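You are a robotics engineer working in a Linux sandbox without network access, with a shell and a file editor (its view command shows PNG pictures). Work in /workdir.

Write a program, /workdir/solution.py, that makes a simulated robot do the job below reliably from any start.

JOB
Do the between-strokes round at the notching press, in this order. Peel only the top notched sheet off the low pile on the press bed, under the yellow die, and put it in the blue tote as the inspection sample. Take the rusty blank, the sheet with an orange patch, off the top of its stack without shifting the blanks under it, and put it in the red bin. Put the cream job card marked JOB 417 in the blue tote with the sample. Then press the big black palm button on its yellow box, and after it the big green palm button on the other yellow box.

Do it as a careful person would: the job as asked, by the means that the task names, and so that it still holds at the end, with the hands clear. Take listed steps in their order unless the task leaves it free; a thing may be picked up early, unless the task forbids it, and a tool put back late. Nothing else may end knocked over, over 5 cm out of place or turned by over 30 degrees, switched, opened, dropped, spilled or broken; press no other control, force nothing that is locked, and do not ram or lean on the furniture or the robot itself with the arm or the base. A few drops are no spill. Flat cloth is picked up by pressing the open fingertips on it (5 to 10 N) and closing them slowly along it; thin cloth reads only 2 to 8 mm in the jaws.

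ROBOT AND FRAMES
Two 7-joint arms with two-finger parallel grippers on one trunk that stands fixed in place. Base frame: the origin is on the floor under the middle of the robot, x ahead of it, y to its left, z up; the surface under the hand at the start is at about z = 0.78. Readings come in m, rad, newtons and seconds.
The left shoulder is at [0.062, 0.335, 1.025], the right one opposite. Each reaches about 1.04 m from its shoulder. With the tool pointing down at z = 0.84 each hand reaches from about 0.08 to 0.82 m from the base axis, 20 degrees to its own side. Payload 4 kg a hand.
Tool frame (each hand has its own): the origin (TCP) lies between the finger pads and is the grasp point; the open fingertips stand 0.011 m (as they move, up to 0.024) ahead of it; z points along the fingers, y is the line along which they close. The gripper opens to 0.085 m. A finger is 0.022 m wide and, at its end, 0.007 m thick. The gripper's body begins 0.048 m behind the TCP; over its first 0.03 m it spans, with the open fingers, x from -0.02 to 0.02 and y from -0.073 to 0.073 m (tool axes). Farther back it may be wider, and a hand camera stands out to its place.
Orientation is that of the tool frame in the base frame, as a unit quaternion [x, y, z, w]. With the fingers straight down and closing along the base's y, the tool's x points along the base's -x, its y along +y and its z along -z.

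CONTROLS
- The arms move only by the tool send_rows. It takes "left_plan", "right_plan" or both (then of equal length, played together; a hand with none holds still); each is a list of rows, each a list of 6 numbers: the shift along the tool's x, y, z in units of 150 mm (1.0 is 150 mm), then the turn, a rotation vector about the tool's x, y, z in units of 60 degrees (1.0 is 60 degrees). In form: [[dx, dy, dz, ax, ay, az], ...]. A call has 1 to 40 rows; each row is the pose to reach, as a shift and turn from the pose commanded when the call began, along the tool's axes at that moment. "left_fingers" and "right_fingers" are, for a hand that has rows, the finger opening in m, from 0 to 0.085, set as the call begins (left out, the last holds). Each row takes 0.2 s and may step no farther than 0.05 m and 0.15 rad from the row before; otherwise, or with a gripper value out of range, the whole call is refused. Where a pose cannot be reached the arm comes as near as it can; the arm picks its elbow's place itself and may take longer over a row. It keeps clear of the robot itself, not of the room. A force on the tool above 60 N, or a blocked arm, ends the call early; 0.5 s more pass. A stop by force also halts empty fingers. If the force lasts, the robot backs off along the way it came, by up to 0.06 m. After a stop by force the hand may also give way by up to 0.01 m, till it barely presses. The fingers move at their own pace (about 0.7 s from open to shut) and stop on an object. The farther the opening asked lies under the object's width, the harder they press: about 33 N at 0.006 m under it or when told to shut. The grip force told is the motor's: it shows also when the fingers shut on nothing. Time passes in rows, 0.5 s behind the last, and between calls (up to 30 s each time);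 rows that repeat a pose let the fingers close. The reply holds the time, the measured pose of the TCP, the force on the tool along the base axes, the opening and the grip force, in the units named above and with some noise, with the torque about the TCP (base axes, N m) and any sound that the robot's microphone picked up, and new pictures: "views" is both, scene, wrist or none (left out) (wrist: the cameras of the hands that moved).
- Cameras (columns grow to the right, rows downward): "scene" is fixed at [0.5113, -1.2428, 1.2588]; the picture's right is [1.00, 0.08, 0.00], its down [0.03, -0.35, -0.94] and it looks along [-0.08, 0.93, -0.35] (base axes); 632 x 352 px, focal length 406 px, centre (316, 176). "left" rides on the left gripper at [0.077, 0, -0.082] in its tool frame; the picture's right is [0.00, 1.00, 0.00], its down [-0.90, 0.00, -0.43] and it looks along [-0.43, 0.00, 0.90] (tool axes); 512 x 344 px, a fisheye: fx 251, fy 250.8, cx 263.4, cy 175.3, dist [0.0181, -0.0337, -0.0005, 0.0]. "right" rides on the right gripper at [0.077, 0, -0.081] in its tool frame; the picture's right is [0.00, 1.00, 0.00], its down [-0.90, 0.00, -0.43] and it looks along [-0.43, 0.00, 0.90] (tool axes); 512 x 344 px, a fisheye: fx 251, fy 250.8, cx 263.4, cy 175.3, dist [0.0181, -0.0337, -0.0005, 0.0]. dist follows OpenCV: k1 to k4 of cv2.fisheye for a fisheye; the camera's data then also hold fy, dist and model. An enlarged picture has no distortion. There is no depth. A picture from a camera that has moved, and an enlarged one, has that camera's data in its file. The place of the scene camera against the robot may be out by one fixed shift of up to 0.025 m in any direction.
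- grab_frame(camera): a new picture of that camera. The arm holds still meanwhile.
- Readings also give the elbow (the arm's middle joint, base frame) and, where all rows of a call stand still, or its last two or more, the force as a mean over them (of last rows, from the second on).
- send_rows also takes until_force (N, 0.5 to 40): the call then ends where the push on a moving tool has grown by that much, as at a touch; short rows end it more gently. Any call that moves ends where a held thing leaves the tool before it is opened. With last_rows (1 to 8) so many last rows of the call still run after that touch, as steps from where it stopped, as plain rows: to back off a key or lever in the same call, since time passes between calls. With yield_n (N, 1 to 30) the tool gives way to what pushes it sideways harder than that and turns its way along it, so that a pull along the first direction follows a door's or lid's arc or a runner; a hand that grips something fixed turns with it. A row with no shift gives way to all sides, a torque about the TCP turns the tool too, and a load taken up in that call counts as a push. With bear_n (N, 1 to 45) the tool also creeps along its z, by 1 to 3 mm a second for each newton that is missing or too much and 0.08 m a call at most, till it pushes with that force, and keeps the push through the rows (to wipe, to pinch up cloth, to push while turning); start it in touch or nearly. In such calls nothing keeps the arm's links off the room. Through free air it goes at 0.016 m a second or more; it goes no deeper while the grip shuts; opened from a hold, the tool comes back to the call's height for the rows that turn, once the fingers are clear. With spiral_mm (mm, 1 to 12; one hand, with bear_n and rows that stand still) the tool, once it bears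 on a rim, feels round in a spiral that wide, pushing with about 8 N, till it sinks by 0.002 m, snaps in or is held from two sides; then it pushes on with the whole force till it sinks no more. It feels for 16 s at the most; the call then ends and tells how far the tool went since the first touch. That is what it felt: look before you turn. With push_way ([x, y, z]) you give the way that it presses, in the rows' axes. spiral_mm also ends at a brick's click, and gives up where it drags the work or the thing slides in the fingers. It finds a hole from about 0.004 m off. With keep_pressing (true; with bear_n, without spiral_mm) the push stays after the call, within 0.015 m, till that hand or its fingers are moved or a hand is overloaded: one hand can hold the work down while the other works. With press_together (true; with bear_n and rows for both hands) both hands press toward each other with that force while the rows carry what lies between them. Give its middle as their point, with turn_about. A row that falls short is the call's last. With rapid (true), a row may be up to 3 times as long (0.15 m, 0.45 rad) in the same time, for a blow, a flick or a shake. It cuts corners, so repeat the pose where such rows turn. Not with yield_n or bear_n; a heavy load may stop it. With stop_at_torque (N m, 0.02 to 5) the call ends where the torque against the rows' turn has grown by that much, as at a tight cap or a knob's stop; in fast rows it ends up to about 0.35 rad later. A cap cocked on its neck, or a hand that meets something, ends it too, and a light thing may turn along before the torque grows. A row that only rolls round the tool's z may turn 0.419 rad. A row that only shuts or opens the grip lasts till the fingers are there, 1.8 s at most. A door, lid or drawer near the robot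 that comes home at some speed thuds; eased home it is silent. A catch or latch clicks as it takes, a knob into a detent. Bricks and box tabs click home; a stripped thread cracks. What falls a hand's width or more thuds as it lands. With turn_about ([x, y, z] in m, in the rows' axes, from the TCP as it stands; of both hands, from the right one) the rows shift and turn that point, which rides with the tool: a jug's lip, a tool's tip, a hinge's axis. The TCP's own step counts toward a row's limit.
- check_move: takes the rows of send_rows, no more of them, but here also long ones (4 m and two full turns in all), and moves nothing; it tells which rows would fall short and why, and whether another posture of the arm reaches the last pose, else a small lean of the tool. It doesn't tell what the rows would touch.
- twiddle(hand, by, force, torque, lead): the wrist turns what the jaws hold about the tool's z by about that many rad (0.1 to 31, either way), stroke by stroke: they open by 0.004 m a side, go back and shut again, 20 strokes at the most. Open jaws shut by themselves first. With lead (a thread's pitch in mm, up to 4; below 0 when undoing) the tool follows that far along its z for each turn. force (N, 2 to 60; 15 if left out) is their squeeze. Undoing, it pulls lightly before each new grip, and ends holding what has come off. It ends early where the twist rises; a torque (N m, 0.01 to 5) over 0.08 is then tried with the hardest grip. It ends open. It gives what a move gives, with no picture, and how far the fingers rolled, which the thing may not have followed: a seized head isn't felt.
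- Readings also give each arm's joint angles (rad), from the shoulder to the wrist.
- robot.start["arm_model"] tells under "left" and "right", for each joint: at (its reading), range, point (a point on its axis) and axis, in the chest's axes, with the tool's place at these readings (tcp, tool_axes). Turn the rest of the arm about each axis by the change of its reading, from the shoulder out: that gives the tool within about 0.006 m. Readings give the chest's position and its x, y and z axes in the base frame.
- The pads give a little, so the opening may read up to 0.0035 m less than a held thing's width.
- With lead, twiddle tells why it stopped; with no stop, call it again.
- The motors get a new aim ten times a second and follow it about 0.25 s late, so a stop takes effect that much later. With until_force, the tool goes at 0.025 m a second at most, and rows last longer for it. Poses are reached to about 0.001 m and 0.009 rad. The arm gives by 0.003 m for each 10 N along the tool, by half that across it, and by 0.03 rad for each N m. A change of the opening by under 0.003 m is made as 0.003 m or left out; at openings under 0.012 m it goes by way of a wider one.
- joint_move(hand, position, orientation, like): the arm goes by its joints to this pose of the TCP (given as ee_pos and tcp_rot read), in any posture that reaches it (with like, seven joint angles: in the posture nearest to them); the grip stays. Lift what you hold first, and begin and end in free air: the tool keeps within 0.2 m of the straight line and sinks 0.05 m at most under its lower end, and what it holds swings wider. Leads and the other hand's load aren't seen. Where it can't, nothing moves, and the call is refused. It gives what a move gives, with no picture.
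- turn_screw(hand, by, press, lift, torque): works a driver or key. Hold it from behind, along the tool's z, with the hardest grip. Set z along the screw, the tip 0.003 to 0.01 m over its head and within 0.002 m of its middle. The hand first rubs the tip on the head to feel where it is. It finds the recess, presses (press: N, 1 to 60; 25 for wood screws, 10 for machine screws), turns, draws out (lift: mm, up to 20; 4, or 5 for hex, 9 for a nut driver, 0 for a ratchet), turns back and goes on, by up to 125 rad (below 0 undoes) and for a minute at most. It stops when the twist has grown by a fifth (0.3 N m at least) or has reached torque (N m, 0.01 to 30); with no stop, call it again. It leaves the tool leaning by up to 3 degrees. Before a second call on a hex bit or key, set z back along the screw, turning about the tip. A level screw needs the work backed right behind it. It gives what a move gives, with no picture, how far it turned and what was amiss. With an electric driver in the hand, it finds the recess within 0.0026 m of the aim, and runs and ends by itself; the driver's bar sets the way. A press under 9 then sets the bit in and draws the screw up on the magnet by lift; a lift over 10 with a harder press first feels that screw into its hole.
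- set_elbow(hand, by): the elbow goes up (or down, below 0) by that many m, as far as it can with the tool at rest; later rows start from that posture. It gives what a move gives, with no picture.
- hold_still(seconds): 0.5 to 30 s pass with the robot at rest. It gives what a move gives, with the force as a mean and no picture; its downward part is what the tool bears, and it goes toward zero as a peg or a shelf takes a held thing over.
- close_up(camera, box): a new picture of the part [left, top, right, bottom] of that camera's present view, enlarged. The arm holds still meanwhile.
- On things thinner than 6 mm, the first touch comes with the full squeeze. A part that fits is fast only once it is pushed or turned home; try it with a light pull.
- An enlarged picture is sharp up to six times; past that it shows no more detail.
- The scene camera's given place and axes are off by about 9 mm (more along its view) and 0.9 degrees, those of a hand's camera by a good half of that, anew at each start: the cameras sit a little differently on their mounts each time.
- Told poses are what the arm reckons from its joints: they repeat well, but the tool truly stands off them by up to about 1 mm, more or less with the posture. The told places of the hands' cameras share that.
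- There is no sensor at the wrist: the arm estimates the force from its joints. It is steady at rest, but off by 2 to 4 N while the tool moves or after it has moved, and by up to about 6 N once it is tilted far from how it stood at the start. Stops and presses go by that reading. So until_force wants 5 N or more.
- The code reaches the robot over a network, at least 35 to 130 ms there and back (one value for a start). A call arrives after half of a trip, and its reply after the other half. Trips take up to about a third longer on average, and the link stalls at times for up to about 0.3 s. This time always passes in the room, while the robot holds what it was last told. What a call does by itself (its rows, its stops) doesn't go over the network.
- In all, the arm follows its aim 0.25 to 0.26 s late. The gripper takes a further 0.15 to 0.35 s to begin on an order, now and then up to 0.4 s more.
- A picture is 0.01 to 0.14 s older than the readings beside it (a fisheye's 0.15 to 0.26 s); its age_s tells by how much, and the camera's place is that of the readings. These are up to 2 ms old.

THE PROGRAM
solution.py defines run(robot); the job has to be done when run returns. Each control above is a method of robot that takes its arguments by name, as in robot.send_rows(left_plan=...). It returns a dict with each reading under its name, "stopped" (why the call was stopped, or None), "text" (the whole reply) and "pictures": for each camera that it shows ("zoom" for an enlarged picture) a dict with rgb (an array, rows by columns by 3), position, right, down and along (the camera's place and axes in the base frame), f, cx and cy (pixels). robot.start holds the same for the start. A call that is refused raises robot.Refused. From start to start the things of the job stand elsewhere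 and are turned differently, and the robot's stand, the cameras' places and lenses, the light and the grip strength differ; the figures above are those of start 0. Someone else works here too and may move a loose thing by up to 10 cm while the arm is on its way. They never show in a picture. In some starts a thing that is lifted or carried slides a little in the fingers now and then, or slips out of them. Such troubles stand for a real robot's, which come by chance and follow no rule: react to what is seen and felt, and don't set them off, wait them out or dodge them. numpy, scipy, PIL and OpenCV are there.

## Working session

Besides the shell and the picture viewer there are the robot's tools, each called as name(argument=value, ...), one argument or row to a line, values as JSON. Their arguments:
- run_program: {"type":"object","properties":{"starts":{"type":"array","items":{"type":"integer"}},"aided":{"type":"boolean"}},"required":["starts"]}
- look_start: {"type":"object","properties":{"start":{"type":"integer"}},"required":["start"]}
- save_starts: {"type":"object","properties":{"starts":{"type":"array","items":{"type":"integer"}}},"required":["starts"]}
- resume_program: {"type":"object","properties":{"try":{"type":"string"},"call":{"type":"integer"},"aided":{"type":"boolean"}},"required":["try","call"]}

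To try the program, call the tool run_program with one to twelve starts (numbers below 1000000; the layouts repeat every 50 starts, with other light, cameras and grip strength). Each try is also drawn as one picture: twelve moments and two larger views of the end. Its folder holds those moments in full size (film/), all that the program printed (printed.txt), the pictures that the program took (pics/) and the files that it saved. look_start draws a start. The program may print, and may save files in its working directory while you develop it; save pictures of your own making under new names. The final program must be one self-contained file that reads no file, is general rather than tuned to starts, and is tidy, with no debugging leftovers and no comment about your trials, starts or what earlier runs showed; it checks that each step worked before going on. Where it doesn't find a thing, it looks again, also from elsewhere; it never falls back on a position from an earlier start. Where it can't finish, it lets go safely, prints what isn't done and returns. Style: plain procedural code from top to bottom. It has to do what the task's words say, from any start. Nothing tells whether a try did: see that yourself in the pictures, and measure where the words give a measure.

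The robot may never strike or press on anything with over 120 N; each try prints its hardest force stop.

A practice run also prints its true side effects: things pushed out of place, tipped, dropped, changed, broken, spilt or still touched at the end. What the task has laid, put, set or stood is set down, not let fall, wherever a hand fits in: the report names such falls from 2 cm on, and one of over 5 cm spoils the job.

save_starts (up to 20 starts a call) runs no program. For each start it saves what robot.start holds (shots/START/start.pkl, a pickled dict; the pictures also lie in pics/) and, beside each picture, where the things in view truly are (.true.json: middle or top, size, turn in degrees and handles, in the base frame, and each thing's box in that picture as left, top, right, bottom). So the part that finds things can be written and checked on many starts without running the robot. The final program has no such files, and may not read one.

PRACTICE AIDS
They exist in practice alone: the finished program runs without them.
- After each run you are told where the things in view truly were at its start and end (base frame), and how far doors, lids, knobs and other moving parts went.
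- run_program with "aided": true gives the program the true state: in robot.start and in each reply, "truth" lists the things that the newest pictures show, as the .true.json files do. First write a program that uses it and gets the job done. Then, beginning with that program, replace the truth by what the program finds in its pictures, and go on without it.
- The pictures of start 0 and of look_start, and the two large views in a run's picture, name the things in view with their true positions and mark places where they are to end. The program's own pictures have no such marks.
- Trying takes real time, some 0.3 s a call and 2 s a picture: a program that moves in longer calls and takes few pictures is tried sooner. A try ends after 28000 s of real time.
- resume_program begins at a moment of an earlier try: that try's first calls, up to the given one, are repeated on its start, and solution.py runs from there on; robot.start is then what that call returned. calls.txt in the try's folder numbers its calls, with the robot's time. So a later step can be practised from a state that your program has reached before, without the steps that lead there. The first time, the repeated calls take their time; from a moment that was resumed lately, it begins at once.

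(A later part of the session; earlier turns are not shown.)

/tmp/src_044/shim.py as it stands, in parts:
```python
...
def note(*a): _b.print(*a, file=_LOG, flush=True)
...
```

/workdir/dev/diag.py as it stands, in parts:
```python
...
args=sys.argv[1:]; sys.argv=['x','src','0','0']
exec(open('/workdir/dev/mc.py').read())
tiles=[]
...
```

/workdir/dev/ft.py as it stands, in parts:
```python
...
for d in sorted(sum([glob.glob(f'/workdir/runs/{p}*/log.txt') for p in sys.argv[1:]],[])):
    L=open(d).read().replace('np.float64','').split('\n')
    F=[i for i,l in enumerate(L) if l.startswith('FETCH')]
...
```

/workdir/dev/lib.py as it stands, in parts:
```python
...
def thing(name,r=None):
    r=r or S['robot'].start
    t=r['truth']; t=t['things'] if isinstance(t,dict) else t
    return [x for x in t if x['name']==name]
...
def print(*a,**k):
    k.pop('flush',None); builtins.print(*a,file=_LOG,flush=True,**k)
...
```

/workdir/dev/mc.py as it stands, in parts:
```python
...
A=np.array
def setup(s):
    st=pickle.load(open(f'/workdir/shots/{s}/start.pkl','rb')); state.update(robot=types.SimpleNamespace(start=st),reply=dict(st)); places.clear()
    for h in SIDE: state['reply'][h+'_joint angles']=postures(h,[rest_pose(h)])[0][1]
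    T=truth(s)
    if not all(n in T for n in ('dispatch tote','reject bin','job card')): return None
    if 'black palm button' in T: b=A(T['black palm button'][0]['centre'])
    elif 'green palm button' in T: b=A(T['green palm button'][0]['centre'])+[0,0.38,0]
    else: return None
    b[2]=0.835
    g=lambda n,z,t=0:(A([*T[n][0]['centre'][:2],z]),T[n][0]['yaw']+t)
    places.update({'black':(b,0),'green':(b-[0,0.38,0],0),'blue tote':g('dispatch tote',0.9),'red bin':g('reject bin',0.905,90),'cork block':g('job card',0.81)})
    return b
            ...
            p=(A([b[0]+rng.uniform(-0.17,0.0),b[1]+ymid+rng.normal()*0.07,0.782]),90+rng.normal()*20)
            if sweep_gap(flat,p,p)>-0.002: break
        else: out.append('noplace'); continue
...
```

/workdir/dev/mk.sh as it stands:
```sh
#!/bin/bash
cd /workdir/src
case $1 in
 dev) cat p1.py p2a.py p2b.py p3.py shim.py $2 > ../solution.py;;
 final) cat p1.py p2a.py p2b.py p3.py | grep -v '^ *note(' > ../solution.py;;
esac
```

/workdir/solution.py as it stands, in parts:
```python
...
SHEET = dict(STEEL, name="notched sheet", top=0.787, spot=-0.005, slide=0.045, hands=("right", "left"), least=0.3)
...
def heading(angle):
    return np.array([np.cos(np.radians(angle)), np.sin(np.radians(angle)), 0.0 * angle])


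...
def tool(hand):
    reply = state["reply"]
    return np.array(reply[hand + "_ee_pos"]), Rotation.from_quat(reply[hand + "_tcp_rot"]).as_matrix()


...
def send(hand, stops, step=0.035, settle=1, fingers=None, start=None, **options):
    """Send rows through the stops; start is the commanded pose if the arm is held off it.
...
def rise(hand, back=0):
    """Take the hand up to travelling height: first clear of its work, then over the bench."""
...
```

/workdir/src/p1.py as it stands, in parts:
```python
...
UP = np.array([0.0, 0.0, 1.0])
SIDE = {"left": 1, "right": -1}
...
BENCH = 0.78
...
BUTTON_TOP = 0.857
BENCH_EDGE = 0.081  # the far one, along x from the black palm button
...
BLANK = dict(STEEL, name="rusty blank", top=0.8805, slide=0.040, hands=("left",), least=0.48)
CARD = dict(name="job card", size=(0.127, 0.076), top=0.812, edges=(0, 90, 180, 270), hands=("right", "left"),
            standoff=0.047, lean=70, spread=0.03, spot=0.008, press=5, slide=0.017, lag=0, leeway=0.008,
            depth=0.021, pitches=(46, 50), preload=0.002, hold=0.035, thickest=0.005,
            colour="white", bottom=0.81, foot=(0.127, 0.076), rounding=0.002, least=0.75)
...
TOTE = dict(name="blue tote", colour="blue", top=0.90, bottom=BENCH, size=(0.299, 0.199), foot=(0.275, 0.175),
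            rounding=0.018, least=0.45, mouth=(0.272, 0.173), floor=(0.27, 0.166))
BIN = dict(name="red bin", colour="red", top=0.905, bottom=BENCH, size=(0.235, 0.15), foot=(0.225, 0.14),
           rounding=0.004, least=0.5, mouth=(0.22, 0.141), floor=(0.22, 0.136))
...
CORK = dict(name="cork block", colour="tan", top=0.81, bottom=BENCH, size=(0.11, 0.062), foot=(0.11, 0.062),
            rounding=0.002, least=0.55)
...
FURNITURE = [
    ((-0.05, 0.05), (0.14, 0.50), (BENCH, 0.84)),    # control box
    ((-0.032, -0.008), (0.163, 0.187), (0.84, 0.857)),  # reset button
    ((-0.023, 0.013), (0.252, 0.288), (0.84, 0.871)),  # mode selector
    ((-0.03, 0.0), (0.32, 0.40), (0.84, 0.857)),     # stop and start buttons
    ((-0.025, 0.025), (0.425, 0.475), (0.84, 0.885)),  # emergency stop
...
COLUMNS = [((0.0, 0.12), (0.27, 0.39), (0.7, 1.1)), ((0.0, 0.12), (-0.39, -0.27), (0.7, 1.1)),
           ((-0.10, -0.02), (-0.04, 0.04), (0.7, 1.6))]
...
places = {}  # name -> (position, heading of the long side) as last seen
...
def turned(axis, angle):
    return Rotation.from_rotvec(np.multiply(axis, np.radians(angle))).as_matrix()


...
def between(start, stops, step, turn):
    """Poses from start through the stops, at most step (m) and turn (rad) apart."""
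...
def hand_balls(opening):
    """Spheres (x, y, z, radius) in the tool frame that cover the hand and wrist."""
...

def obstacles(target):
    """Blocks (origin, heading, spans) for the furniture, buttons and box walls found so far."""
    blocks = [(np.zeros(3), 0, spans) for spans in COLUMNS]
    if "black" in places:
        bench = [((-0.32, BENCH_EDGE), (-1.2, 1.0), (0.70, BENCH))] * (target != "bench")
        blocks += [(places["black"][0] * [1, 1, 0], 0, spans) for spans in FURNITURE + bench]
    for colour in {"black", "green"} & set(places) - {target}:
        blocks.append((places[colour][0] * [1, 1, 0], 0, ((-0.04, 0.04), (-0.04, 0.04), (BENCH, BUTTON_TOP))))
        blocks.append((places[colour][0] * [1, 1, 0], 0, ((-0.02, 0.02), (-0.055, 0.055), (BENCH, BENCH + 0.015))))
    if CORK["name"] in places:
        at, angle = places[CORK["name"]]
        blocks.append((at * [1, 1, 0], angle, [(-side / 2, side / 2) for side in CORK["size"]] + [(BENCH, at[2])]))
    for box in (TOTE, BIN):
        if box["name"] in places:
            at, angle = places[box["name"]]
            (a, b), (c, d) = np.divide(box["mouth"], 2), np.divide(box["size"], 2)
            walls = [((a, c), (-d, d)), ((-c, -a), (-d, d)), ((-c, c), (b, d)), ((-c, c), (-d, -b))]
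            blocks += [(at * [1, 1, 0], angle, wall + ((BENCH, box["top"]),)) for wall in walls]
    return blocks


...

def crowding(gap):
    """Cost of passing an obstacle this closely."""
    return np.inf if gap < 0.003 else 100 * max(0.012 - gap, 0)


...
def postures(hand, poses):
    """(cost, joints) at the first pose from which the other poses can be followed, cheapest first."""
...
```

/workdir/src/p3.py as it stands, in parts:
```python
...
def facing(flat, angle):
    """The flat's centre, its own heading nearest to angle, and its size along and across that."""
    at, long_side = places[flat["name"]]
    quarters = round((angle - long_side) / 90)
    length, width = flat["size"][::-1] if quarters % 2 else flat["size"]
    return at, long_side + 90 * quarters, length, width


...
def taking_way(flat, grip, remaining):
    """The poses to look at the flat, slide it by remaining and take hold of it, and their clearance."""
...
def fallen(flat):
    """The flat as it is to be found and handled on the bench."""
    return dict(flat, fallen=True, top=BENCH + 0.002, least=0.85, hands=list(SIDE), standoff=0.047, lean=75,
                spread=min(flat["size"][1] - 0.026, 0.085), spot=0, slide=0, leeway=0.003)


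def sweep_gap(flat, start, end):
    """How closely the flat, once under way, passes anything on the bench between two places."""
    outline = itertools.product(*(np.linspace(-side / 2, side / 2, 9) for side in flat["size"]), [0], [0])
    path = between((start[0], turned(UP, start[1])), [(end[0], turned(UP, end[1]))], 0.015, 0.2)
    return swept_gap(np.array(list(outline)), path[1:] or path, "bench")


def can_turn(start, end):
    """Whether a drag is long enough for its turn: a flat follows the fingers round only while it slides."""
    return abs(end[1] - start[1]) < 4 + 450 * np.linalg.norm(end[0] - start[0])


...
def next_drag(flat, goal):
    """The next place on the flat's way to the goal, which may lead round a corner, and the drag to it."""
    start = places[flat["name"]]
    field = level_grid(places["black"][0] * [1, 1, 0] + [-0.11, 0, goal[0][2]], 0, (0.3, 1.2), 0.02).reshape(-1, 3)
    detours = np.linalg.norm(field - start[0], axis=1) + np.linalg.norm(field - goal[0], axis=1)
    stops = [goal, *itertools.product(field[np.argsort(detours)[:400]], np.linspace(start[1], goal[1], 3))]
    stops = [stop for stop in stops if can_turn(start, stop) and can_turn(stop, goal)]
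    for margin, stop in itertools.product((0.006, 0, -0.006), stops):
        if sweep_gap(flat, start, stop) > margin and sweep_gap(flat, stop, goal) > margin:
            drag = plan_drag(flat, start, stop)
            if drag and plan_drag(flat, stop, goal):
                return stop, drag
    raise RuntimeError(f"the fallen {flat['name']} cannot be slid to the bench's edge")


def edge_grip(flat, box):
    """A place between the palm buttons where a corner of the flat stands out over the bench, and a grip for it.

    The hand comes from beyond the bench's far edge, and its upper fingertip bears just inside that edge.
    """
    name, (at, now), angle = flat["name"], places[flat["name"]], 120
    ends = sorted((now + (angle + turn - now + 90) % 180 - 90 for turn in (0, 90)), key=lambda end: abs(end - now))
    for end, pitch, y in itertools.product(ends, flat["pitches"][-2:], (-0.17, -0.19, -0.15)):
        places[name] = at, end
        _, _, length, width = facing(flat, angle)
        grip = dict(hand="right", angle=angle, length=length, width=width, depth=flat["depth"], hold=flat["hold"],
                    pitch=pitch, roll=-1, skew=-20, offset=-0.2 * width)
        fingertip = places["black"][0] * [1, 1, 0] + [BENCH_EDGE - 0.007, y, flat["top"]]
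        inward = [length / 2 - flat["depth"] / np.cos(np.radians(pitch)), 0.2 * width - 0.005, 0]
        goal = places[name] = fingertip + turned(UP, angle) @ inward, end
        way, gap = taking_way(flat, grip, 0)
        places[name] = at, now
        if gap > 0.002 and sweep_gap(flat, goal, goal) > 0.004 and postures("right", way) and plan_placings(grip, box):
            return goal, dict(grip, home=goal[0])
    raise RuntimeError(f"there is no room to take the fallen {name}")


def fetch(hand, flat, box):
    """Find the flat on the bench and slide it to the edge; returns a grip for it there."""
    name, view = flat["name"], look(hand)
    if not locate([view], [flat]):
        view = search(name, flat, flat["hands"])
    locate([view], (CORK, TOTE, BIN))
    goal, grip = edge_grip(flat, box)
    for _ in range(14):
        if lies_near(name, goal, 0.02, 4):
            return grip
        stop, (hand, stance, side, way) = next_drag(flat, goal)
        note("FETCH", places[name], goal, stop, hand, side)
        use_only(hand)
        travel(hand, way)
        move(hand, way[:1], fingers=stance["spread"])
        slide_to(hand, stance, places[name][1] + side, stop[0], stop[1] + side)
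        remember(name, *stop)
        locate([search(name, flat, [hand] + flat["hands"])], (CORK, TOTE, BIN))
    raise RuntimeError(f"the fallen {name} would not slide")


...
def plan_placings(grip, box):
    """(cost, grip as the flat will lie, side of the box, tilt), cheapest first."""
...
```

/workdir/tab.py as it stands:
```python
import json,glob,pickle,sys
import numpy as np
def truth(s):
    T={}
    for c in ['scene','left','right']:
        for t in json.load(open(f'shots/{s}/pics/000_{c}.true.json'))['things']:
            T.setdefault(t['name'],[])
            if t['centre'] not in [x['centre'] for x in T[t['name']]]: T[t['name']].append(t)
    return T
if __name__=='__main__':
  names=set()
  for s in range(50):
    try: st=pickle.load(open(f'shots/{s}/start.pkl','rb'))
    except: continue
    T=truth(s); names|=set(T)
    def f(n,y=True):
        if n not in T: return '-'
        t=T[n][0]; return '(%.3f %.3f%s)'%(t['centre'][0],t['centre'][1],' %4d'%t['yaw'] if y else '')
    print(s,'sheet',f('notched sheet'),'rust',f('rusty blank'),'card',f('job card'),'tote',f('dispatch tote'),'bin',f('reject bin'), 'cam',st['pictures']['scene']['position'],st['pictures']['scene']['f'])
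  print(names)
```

```bash
cd /workdir; python - <<'E'
p='src/p1.py'; s=open(p).read()
old=s[s.index('def obstacles(target):'):s.index('def crowding(gap):')]
new='''def fixtures(target):
    """Blocks (origin, heading, spans) for the robot's stand, the furniture and the buttons, but not the target."""
    blocks = [(np.zeros(3), 0, spans) for spans in COLUMNS]
    if "black" in places:
        bench = [((-0.32, BENCH_EDGE), (-1.2, 1.0), (0.70, BENCH))] * (target != "bench")
        blocks += [(places["black"][0] * [1, 1, 0], 0, spans) for spans in FURNITURE + bench]
    for colour in {"black", "green"} & set(places) - {target}:
        blocks.append((places[colour][0] * [1, 1, 0], 0, ((-0.04, 0.04), (-0.04, 0.04), (BENCH, BUTTON_TOP))))
        blocks.append((places[colour][0] * [1, 1, 0], 0, ((-0.02, 0.02), (-0.055, 0.055), (BENCH, BENCH + 0.015))))
    return blocks


def uprights(thing, parts):
    """Blocks of a loose thing's height over these x and y spans of it; none if it has not been found."""
    if thing["name"] not in places:
        return []
    at, angle = places[thing["name"]]
    return [(at * [1, 1, 0], angle, (*part, (BENCH, thing["top"]))) for part in parts]


def footprint(thing):
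    return uprights(thing, [[(-side / 2, side / 2) for side in thing["foot"]]])


def walls(box):
    (a, b), (c, d) = np.divide(box["mouth"], 2), np.divide(box["size"], 2)
    return uprights(box, [((a, c), (-d, d)), ((-c, -a), (-d, d)), ((-c, c), (b, d)), ((-c, c), (-d, -b))])


def swept_gap(balls, poses, blocks):
    """Smallest gap between spheres that ride through these poses and any of the blocks."""
    points = np.array([p + balls[:, :3] @ rotation.T for p, rotation in poses])
    gap = 1.0
    for origin, angle, spans in blocks:
        low, high = np.transpose(spans)
        local = (points - origin) @ turned(UP, angle)
        outside = np.maximum(low - local, local - high)
        distance = np.linalg.norm(np.maximum(outside, 0), axis=2) + np.minimum(outside.max(axis=2), 0)
        gap = min(gap, (distance - balls[:, 3]).min())
    return gap


def clearance(poses, opening, loaded=False, target=None):
    """Smallest gap between the hand at these poses, loaded or not, and any obstacle but its target."""
    balls = np.vstack([hand_balls(opening)] + [(0, 0, 0.04, 0.13)] * loaded)
    return swept_gap(balls, poses, fixtures(target) + footprint(CORK) + walls(TOTE) + walls(BIN))


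'''
open(p,'w').write(s.replace(old,new))
p='src/p3.py'; s=open(p).read()
old=s[s.index('def sweep_gap(flat, start, end):'):s.index('def can_turn(')]
new='''def sweep_gap(flat, start, end):
    """How closely the flat, once under way, passes anything on the bench between two places."""
    points = itertools.product(*(np.linspace(-side / 2, side / 2, 9) for side in flat["size"]), [0.006], [0])
    path = between((start[0], turned(UP, start[1])), [(end[0], turned(UP, end[1]))], 0.015, 0.2)
    feet = [block for thing in (TOTE, BIN, CORK, CARD) if thing["name"] != flat["name"] for block in footprint(thing)]
    return swept_gap(np.array(list(points)), path[1:] or path, fixtures("bench") + feet)


'''
s=s.replace(old,new)
s=s.replace("itertools.product((0.006, 0, -0.006), stops)","itertools.product((0.006, 0, -0.005), stops)")
old=s[s.index('def edge_grip(flat, box):'):s.index('def fetch(hand, flat, box):')]
new='''def edge_grip(flat, box):
    """A place between the palm buttons where a corner of the flat stands out over the bench, and a grip for it.

    The hand comes from beyond the bench's far edge, and its upper fingertip bears just inside that edge.
    """
    name, (at, now) = flat["name"], places[flat["name"]]
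    edge = (places["black"][0] + places["green"][0]) / 2 * [1, 1, 0] + [BENCH_EDGE - 0.007, 0, flat["top"]]
    for hand, nearest, pitch, aside in itertools.product(("right", "left"), (0, 1), flat["pitches"][-2:],
                                                         (0.02, 0, 0.04)):
        side = SIDE[hand]
        angle = -120 * side
        end = now + sorted(((angle + turn - now + 90) % 180 - 90 for turn in (0, 90)), key=abs)[nearest]
        places[name] = at, end
        _, _, length, width = facing(flat, angle)
        grip = dict(hand=hand, angle=angle, length=length, width=width, depth=flat["depth"], hold=flat["hold"],
                    pitch=pitch, roll=side, skew=20 * side, offset=0.2 * width * side)
        inward = [length / 2 - flat["depth"] / np.cos(np.radians(pitch)), (0.005 - 0.2 * width) * side, 0]
        goal = places[name] = edge - [0, aside * side, 0] + turned(UP, angle) @ inward, end
        way, gap = taking_way(flat, grip, 0)
        places[name] = at, now
        if gap > 0.002 and sweep_gap(flat, goal, goal) > 0.004 and postures(hand, way) and plan_placings(grip, box):
            return goal, dict(grip, home=goal[0])
    raise RuntimeError(f"there is no room to take the fallen {name}")


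'''
s=s.replace(old,new)
open(p,'w').write(s)
E
sed -i "s/'cork block':g('job card',0.81)/'job card':g('job card',0.812)/" dev/mc.py
python - <<'E'
p='/workdir/dev/mc.py'; s=open(p).read()
s=s.replace("if sweep_gap(flat,p,p)>-0.002: break","if sweep_gap(flat,p,p)>-0.001: break")
open(p,'w').write(s)
E
export OMP_NUM_THREADS=1 OPENBLAS_NUM_THREADS=1; (timeout 560 python dev/mc.py src 0 25 3 > /tmp/mcB0.txt & timeout 560 python dev/mc.py src 25 50 3 > /tmp/mcB1.txt; wait); cat /tmp/mcB0.txt /tmp/mcB1.txt
```

```text
0 ok (-0.011 -0.224 91) 2s | via (-0.024 -0.195 65) 2s | DRAG (-0.140 0.162 84) 17s
1 ok (-0.093 -0.177 84) 2s | ok (-0.083 -0.178 80) 2s | via (-0.156 0.125 108) 16s
2 ok (-0.004 -0.221 88) 2s | DRAG (-0.122 -0.043 94) 13s | DRAG (-0.111 0.012 75) 13s
3 DRAG (-0.134 -0.082 90) 12s | ok (-0.001 -0.186 110) 2s | ROOM (-0.120 0.152 112) 4s
4 ok (-0.010 -0.192 123) 2s | ok (-0.034 -0.170 58) 2s | DRAG (-0.167 0.301 106) 16s
5 via (-0.026 -0.186 67) 2s | ok (-0.055 -0.214 76) 2s | DRAG (-0.129 0.370 103) 16s
6 via (-0.106 -0.269 87) 2s | ok (-0.037 -0.221 115) 2s | DRAG (-0.134 0.370 91) 23s
7 via (-0.064 -0.159 85) 2s | via (-0.090 -0.146 97) 2s | noplace
8 ok (-0.067 -0.201 97) 2s | ok (-0.083 -0.261 66) 1s | DRAG (-0.129 0.202 103) 14s
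9 via (-0.022 -0.163 57) 2s | via (-0.024 -0.162 82) 2s | DRAG (-0.169 0.377 107) 17s
10 ok (-0.072 -0.184 71) 2s | via (-0.145 -0.175 121) 2s | DRAG (-0.167 0.301 83) 17s
11 ok (-0.057 -0.190 82) 2s | ok (-0.110 -0.237 81) 2s | DRAG (-0.133 0.224 95) 16s
12 ok (-0.024 -0.182 100) 2s | ok (-0.009 -0.215 88) 2s | DRAG (-0.164 0.253 73) 18s
13 ok (-0.066 -0.178 80) 2s | via (-0.003 -0.150 83) 2s | noplace
14 ok (-0.024 -0.205 115) 2s | ok (-0.084 -0.216 97) 2s | DRAG (-0.144 0.292 81) 17s
15 via (-0.162 -0.152 80) 6s | ok (-0.076 -0.218 94) 2s | DRAG (-0.161 0.340 76) 18s
16 via (-0.074 -0.136 111) 2s | via (-0.034 -0.154 120) 2s | DRAG (-0.096 0.057 60) 15s
17 via (-0.026 -0.156 79) 2s | ok (-0.031 -0.195 44) 2s | DRAG (-0.109 0.048 48) 16s
18 via (-0.102 -0.259 103) 2s | via (-0.060 -0.140 122) 2s | DRAG (-0.166 0.275 79) 18s
19 ok (-0.037 -0.219 103) 2s | ok (-0.060 -0.158 75) 2s | DRAG (-0.155 0.207 73) 15s
20 ROOM (-0.081 -0.151 80) 1s | ROOM (-0.094 -0.184 93) 1s | ROOM (-0.110 0.211 90) 1s
21 via (-0.098 -0.256 86) 2s | via (-0.126 -0.118 92) 2s | noplace
22 via (-0.076 -0.147 114) 2s | ok (-0.107 -0.205 94) 2s | DRAG (-0.159 0.324 93) 16s
23 ok (-0.052 -0.165 89) 2s | via (-0.090 -0.159 79) 2s | DRAG (-0.115 0.384 90) 16s
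24 via (-0.114 -0.156 67) 2s | via (-0.068 -0.154 71) 2s | noplace
[(('notched sheet', 'DRAG'), 2), (('notched sheet', 'ROOM'), 2), (('notched sheet', 'ok'), 25), (('notched sheet', 'via'), 21), (('rusty blank', 'DRAG'), 18), (('rusty blank', 'ROOM'), 2), (('rusty blank', 'via'), 1)]
25 ok (-0.002 -0.218 135) 2s | via (-0.040 -0.172 100) 2s | DRAG (-0.134 0.324 79) 16s
26 DRAG (-0.129 -0.030 89) 14s | via (-0.049 -0.117 152) 2s | via (-0.118 0.036 89) 14s
27 via (-0.010 -0.213 66) 2s | via (-0.001 -0.157 78) 2s | ROOM (-0.111 0.172 90) 5s
28 via (-0.025 -0.171 85) 2s | ok (-0.112 -0.220 97) 2s | DRAG (-0.155 0.322 57) 19s
29 ROOM (-0.115 0.029 96) 0s | ROOM (-0.112 -0.033 103) 0s | ROOM (-0.168 0.139 160) 0s
30 ok (-0.017 -0.172 103) 2s | via (-0.010 -0.151 128) 6s | ROOM (-0.144 0.158 114) 4s
31 via (-0.016 -0.162 102) 2s | via (-0.119 -0.056 114) 3s | via (-0.119 0.005 71) 12s
32 via (-0.143 -0.127 89) 2s | ok (-0.092 -0.223 97) 2s | DRAG (-0.124 0.337 91) 17s
33 via (-0.041 -0.137 127) 2s | via (-0.012 -0.174 62) 2s | via (-0.120 0.042 79) 10s
34 via (-0.020 -0.156 94) 2s | ok (-0.104 -0.205 107) 2s | DRAG (-0.117 0.251 91) 16s
35 via (-0.093 -0.184 100) 2s | ok (-0.032 -0.222 49) 2s | DRAG (-0.161 0.224 57) 17s
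36 ok (-0.139 -0.200 85) 3s | via (-0.101 -0.102 93) 3s | via (-0.104 0.062 60) 12s
37 ok (-0.050 -0.212 64) 2s | ok (-0.128 -0.179 63) 2s | via (-0.142 0.069 114) 15s
38 via (-0.107 -0.132 124) 2s | via (-0.071 -0.155 87) 3s | via (-0.114 0.149 91) 12s
39 via (-0.050 -0.151 120) 2s | via (-0.116 -0.104 89) 10s | DRAG (-0.149 0.397 90) 18s
40 ok (-0.035 -0.229 89) 2s | via (-0.031 -0.151 123) 2s | ROOM (-0.138 0.057 93) 5s
41 noplace | noplace | ROOM (-0.131 0.151 77) 0s
42 ROOM (-0.115 -0.340 60) 0s | ROOM (-0.128 -0.312 84) 0s | ROOM (-0.149 0.231 113) 0s
43 via (-0.042 -0.166 74) 2s | ok (-0.028 -0.205 121) 2s | DRAG (-0.150 0.044 117) 10s
44 via (-0.010 -0.161 104) 2s | ok (-0.026 -0.215 102) 2s | noplace
45 ok (-0.073 -0.224 93) 2s | ok (-0.032 -0.190 95) 2s | DRAG (-0.143 0.272 99) 14s
46 via (-0.064 -0.262 61) 2s | ok (-0.063 -0.211 92) 2s | DRAG (-0.152 0.217 124) 12s
47 ok (-0.044 -0.173 52) 2s | via (-0.076 -0.118 127) 2s | DRAG (-0.111 0.031 68) 14s
48 ok (-0.052 -0.169 70) 2s | ok (-0.070 -0.225 98) 2s | DRAG (-0.134 0.251 97) 16s
49 noplace | noplace | ROOM (-0.108 0.128 113) 0s
[(('notched sheet', 'DRAG'), 1), (('notched sheet', 'ROOM'), 4), (('notched sheet', 'ok'), 18), (('notched sheet', 'via'), 23), (('rusty blank', 'DRAG'), 11), (('rusty blank', 'ROOM'), 7), (('rusty blank', 'via'), 6)]
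```

```bash
cd /workdir; cat > dev/near.py <<'E'
import sys
args=sys.argv[1:]; sys.argv=['x','src','0','0']
exec(open('/workdir/dev/mc.py').read())
print({s:tuple(setup(s)[:2].round(3)) for s in range(0,50,1)} if args[0]=='b' else '')
for s in map(int,args[1:]):
    b=setup(s); flat=fallen(BLANK); name=flat['name']
    for k in ('red bin','blue tote','job card'): places.pop(k)
    print('layout',s,b)
    for hand,angle,roll,skew in (('right',60,1,20),('right',60,-1,20),('right',60,1,0),('right',60,-1,0),('right',45,1,20),('right',30,1,20),('right',0,1,20),('right',0,1,40),('left',-60,-1,-20),('left',60,1,20),('left',60,-1,0),('left',0,1,20),('left',0,-1,-20)):
        row=''
        for y in np.arange(-0.6,0.81,0.05):
            sg=np.sign(angle)
            places[name]=(A([0,0,0.782]),angle+90*(abs(angle)<40))
            _,_,length,width=facing(flat,angle)
            grip=dict(hand=hand,angle=angle,length=length,width=width,depth=0.033,hold=0.033,pitch=46,roll=roll,skew=skew,offset=0.2*width*sg)
            inward=[length/2-0.033/np.cos(np.radians(46)),(0.005-0.2*width)*sg,0]
            places[name]=A([b[0]-0.32+0.007,y,0.782])+turned(UP,angle)@inward,places[name][1]
            way,gap=taking_way(flat,grip,0)
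            arm=postures(hand,way) if gap>0.002 else []
            row+='#' if gap<=0.002 else ('.' if not arm else str(min(9,int(arm[0][0]))))
        print('%5s %4d r%2d s%3d'%(hand,angle,roll,skew),row,flush=True)
print(' '*18,''.join(str(int(abs(y)*10+0.01)) if i%2==0 else ' ' for i,y in enumerate(np.arange(-0.6,0.81,0.05))))
E
OMP_NUM_THREADS=1 python dev/near.py b 8 6 20 | sed 's/np.float64//g'
```

```text
[]
{0: ((0.585), (0.03)), 1: ((0.535), (0.03)), 2: ((0.535), (-0.02)), 3: ((0.535), (-0.02)), 4: ((0.535), (-0.02)), 5: ((0.535), (-0.02)), 6: ((0.585), (0.18)), 7: ((0.535), (0.08)), 8: ((0.535), (0.03)), 9: ((0.535), (-0.02)), 10: ((0.535), (0.03)), 11: ((0.535), (-0.02)), 12: ((0.535), (0.03)), 13: ((0.585), (0.03)), 14: ((0.535), (-0.02)), 15: ((0.535), (0.08)), 16: ((0.535), (0.03)), 17: ((0.535), (0.08)), 18: ((0.535), (-0.02)), 19: ((0.535), (0.08)), 20: ((0.635), (0.13)), 21: ((0.585), (0.08)), 22: ((0.535), (0.03)), 23: ((0.535), (0.03)), 24: ((0.535), (0.08)), 25: ((0.535), (0.03)), 26: ((0.535), (0.03)), 27: ((0.535), (-0.02)), 28: ((0.585), (-0.02)), 29: ((0.535), (-0.02)), 30: ((0.535), (-0.02)), 31: ((0.535), (-0.02)), 32: ((0.535), (0.08)), 33: ((0.535), (0.08)), 34: ((0.535), (0.08)), 35: ((0.585), (0.18)), 36: ((0.535), (0.03)), 37: ((0.535), (0.03)), 38: ((0.535), (0.08)), 39: ((0.585), (-0.02)), 40: ((0.535), (-0.02)), 41: ((0.535), (0.08)), 42: ((0.535), (0.03)), 43: ((0.535), (-0.02)), 44: ((0.535), (-0.02)), 45: ((0.535), (-0.02)), 46: ((0.535), (0.03)), 47: ((0.535), (0.03)), 48: ((0.535), (-0.02)), 49: ((0.535), (-0.02))}
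layout 8 [0.535 0.03  0.835]
right   60 r 1 s 20 222..#######....111#######...
right   60 r-1 s 20 001...####......111#####.....
right   60 r 1 s  0 222..########..311########...
right   60 r-1 s  0 001..########..311########...
right   45 r 1 s 20 222..########...21#########..
right   30 r 1 s 20 222.#########.############...
right    0 r 1 s 20 58.#######.############......
right    0 r 1 s 40 58.######################....
 left  -60 r-1 s-20 ######111....#######..22224..
 left   60 r 1 s 20 .....#######32222..#######...
 left   60 r-1 s  0 .....########1112.########...
 left    0 r 1 s 20 ...#######2############...100
 left    0 r-1 s-20 ..############.#######.855622
layout 6 [0.585 0.18  0.835]
right   60 r 1 s 20 22222..........10112.........
right   60 r-1 s 20 00012..........11112.........
right   60 r 1 s  0 22222########..2111#######...
right   60 r-1 s  0 00012...#####..20112.#####...
right   45 r 1 s 20 22224.#######..3111#######...
right   30 r 1 s 20 2235.########..211########...
right    0 r 1 s 20 55.#######..###########......
right    0 r 1 s 40 55..#####################....
 left  -60 r-1 s-20 .....21101..........222222...
 left   60 r 1 s 20 ............3222229.........1
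 left   60 r-1 s  0 ........#####111127..#####..2
 left    0 r 1 s 20 ...#######22###########...100
 left    0 r-1 s-20 ..###########..#######.555525
layout 20 [0.635 0.13  0.835]
right   60 r 1 s 20 22222225.....2111112.........
right   60 r-1 s 20 0000011122...2101112.........
right   60 r 1 s  0 222222.........10112.........
right   60 r-1 s  0 000001.........10112.........
right   45 r 1 s 20 222223.........21112.........
right   30 r 1 s 20 22544..#####...11111######...
right    0 r 1 s 20 54..######...2111######......
right    0 r 1 s 40 546.########...111#######....
 left  -60 r-1 s-20 .....2111112.....522222222...
 left   60 r 1 s 20 ............3222222233.....21
 left   60 r-1 s  0 ..........311111101.........1
 left    0 r 1 s 20 ....######222227.######...100
 left    0 r-1 s-20 ..######1112...######..455545
                   6 5 4 3 2 1 0 1 2 3 4 5 6 7 8
```

```bash
cd /workdir; cat > src/t15.py <<'E'

_DROPPED = set(); _carry = carry; _transfer = transfer
def carry(flat, grip, box, options):
    """practice only: open the jaws over the bench"""
    if flat["name"] in _DROPPED: return _carry(flat, grip, box, options)
    _DROPPED.add(flat["name"]); hand = grip["hand"]; grip["carried off"] = True
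    rise(hand, -heading(grip["angle"]) * (0.02 if flat is SHEET else 0))
    if flat is BLANK:
        p, R = tool(hand)
        send(hand, [(np.array([places["black"][0][0] - 0.12, places["black"][0][1] - 0.12, p[2]]), R)])
    send(hand, [tool(hand)], fingers=0.012, settle=3)
    send(hand, [tool(hand)], fingers=0, settle=3)
    note("DROP", flat["name"], tool(hand)[0])
    return False
def transfer(flat, box):
    if flat["name"] in _WHICH:
        try: _transfer(flat, box); note("RECOVERED", flat["name"]); print("RECOVERED")
        except RuntimeError as e: note("FAILED", e); print("FAILED", e)
def press_button(colour): pass
E
sed -i 's/note("FETCH", places\[name\], goal, stop, hand, side)/note("FETCH", places[name], goal, stop, hand, side, stance["lean"], stance["spread"], grip["hand"])/' src/p3.py; dev/mk.sh dev; grep -n 'note("FETCH' solution.py
```

```text
1190:        note("FETCH", places[name], goal, stop, hand, side, stance["lean"], stance["spread"], grip["hand"])
```

run_program(
  starts=[1058,1056],
  aided=true,
)

```text
start 1058: the program ran to its end; ended at 437 s after 208 calls; force stops 0; side effects: none; picture: runs/081_start1058/film.png
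truly, at the start (base frame, m): notched sheet middle [0.819, -0.153, 0.787], turned -77.0 degrees; dispatch tote middle [0.356, -0.516, 0.84], turned 82.0 degrees; rusty blank middle [0.702, 0.284, 0.88], turned -90.0 degrees; reject bin middle [0.314, -0.056, 0.842], turned -176.0 degrees; job card middle [0.3, -0.262, 0.811], turned -90.0 degrees; black palm button middle [0.535, 0.03, 0.849], slid to -0.0 (shut 0.0, open 0.006); green palm button middle [0.535, -0.35, 0.849], slid to -0.0 (shut 0.0, open 0.006); sanding block middle [0.3, -0.262, 0.795], turned -90.0 degrees; counter reset button middle [0.515, 0.205, 0.852], slid to -0.0 (shut 0.0, open 0.005)
truly, at the end (base frame, m): notched sheet middle [0.373, -0.518, 0.784], turned -97.0 degrees; dispatch tote middle [0.356, -0.516, 0.84], turned 82.0 degrees; rusty blank middle [0.32, -0.057, 0.784], turned -86.0 degrees; reject bin middle [0.314, -0.056, 0.843], turned -176.0 degrees; job card middle [0.311, -0.512, 0.786], turned -98.0 degrees; black palm button middle [0.535, 0.03, 0.849], slid to -0.0 (shut 0.0, open 0.006); green palm button middle [0.535, -0.35, 0.849], slid to -0.0 (shut 0.0, open 0.006); big spanner middle [0.255, 0.724, 0.785], turned -88.0 degrees; marker pen middle [0.35, 0.7, 0.789], turned -82.0 degrees; sanding block middle [0.306, -0.262, 0.795], turned -90.0 degrees
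truly, parts that move: black palm button slides from 0 (shut) to 6 (open) mm: -0 at the start, -0 to 6 on the way, -0 at the end; green palm button slides from 0 (shut) to 6 (open) mm: -0 at the start, -0 to 6 on the way, -0 at the end; counter reset button slides from 0 (shut) to 5 (open) mm: -0 at the start, -0 to -0 on the way, -0 at the end; mode selector turns from 0 (shut) to 60 (open) degrees: 0 at the start, 0 to 0 on the way, 0 at the end; stop button slides from 0 (shut) to 5 (open) mm: -0 at the start, -0 to -0 on the way, -0 at the end; start button slides from 0 (shut) to 5 (open) mm: -0 at the start, -0 to -0 on the way, -0 at the end; emergency stop knob slides from 0 (shut) to 8 (open) mm: 0 at the start, 0 to 0 on the way, 0 at the end; mains isolator turns from 0 (shut) to 90 (open) degrees: 90 at the start, 90 to 90 on the way, 90 at the end
The round is done.

start 1056: the program ran to its end; ended at 432 s after 207 calls; force stops 0; side effects: none; picture: runs/081_start1056/film.png
truly, at the start (base frame, m): notched sheet middle [0.869, -0.003, 0.787], turned -77.0 degrees; dispatch tote middle [0.382, -0.451, 0.84], turned 90.0 degrees; rusty blank middle [0.752, 0.434, 0.88], turned -90.0 degrees; reject bin middle [0.436, 0.318, 0.843], turned -179.0 degrees; job card middle [0.35, -0.068, 0.811], turned -90.0 degrees; black palm button middle [0.585, 0.18, 0.849], slid to -0.0 (shut 0.0, open 0.006); green palm button middle [0.585, -0.2, 0.849], slid to -0.0 (shut 0.0, open 0.006); sanding block middle [0.35, -0.068, 0.795], turned -90.0 degrees; counter reset button middle [0.565, 0.355, 0.852], slid to -0.0 (shut 0.0, open 0.005)
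truly, at the end (base frame, m): notched sheet middle [0.4, -0.451, 0.784], turned -91.0 degrees; dispatch tote middle [0.382, -0.451, 0.84], turned 90.0 degrees; rusty blank middle [0.439, 0.316, 0.784], turned -89.0 degrees; reject bin middle [0.436, 0.318, 0.843], turned -179.0 degrees; job card middle [0.38, -0.383, 0.786], turned -91.0 degrees; black palm button middle [0.585, 0.18, 0.849], slid to -0.0 (shut 0.0, open 0.006); green palm button middle [0.585, -0.2, 0.849], slid to -0.0 (shut 0.0, open 0.006); sanding block middle [0.35, -0.072, 0.795], turned -90.0 degrees; big spanner middle [0.305, 0.874, 0.785], turned -88.0 degrees
truly, parts that move: black palm button slides from 0 (shut) to 6 (open) mm: -0 at the start, -0 to 6 on the way, -0 at the end; green palm button slides from 0 (shut) to 6 (open) mm: -0 at the start, -0 to 6 on the way, -0 at the end; counter reset button slides from 0 (shut) to 5 (open) mm: -0 at the start, -0 to -0 on the way, -0 at the end; mode selector turns from 0 (shut) to 60 (open) degrees: 0 at the start, 0 to 0 on the way, 0 at the end; stop button slides from 0 (shut) to 5 (open) mm: -0 at the start, -0 to -0 on the way, -0 at the end; start button slides from 0 (shut) to 5 (open) mm: -0 at the start, -0 to -0 on the way, -0 at the end; emergency stop knob slides from 0 (shut) to 8 (open) mm: 0 at the start, 0 to 0 on the way, 0 at the end; mains isolator turns from 0 (shut) to 90 (open) degrees: 90 at the start, 90 to 90 on the way, 90 at the end
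The round is done.
```

```bash
cd /workdir; (cat src/t15.py; echo '_WHICH=["notched sheet"]') > src/t15s.py; (cat src/t15.py; echo '_WHICH=["rusty blank"]') > src/t15b.py; dev/mk.sh dev t15s.py
```

```text
(no output)
```

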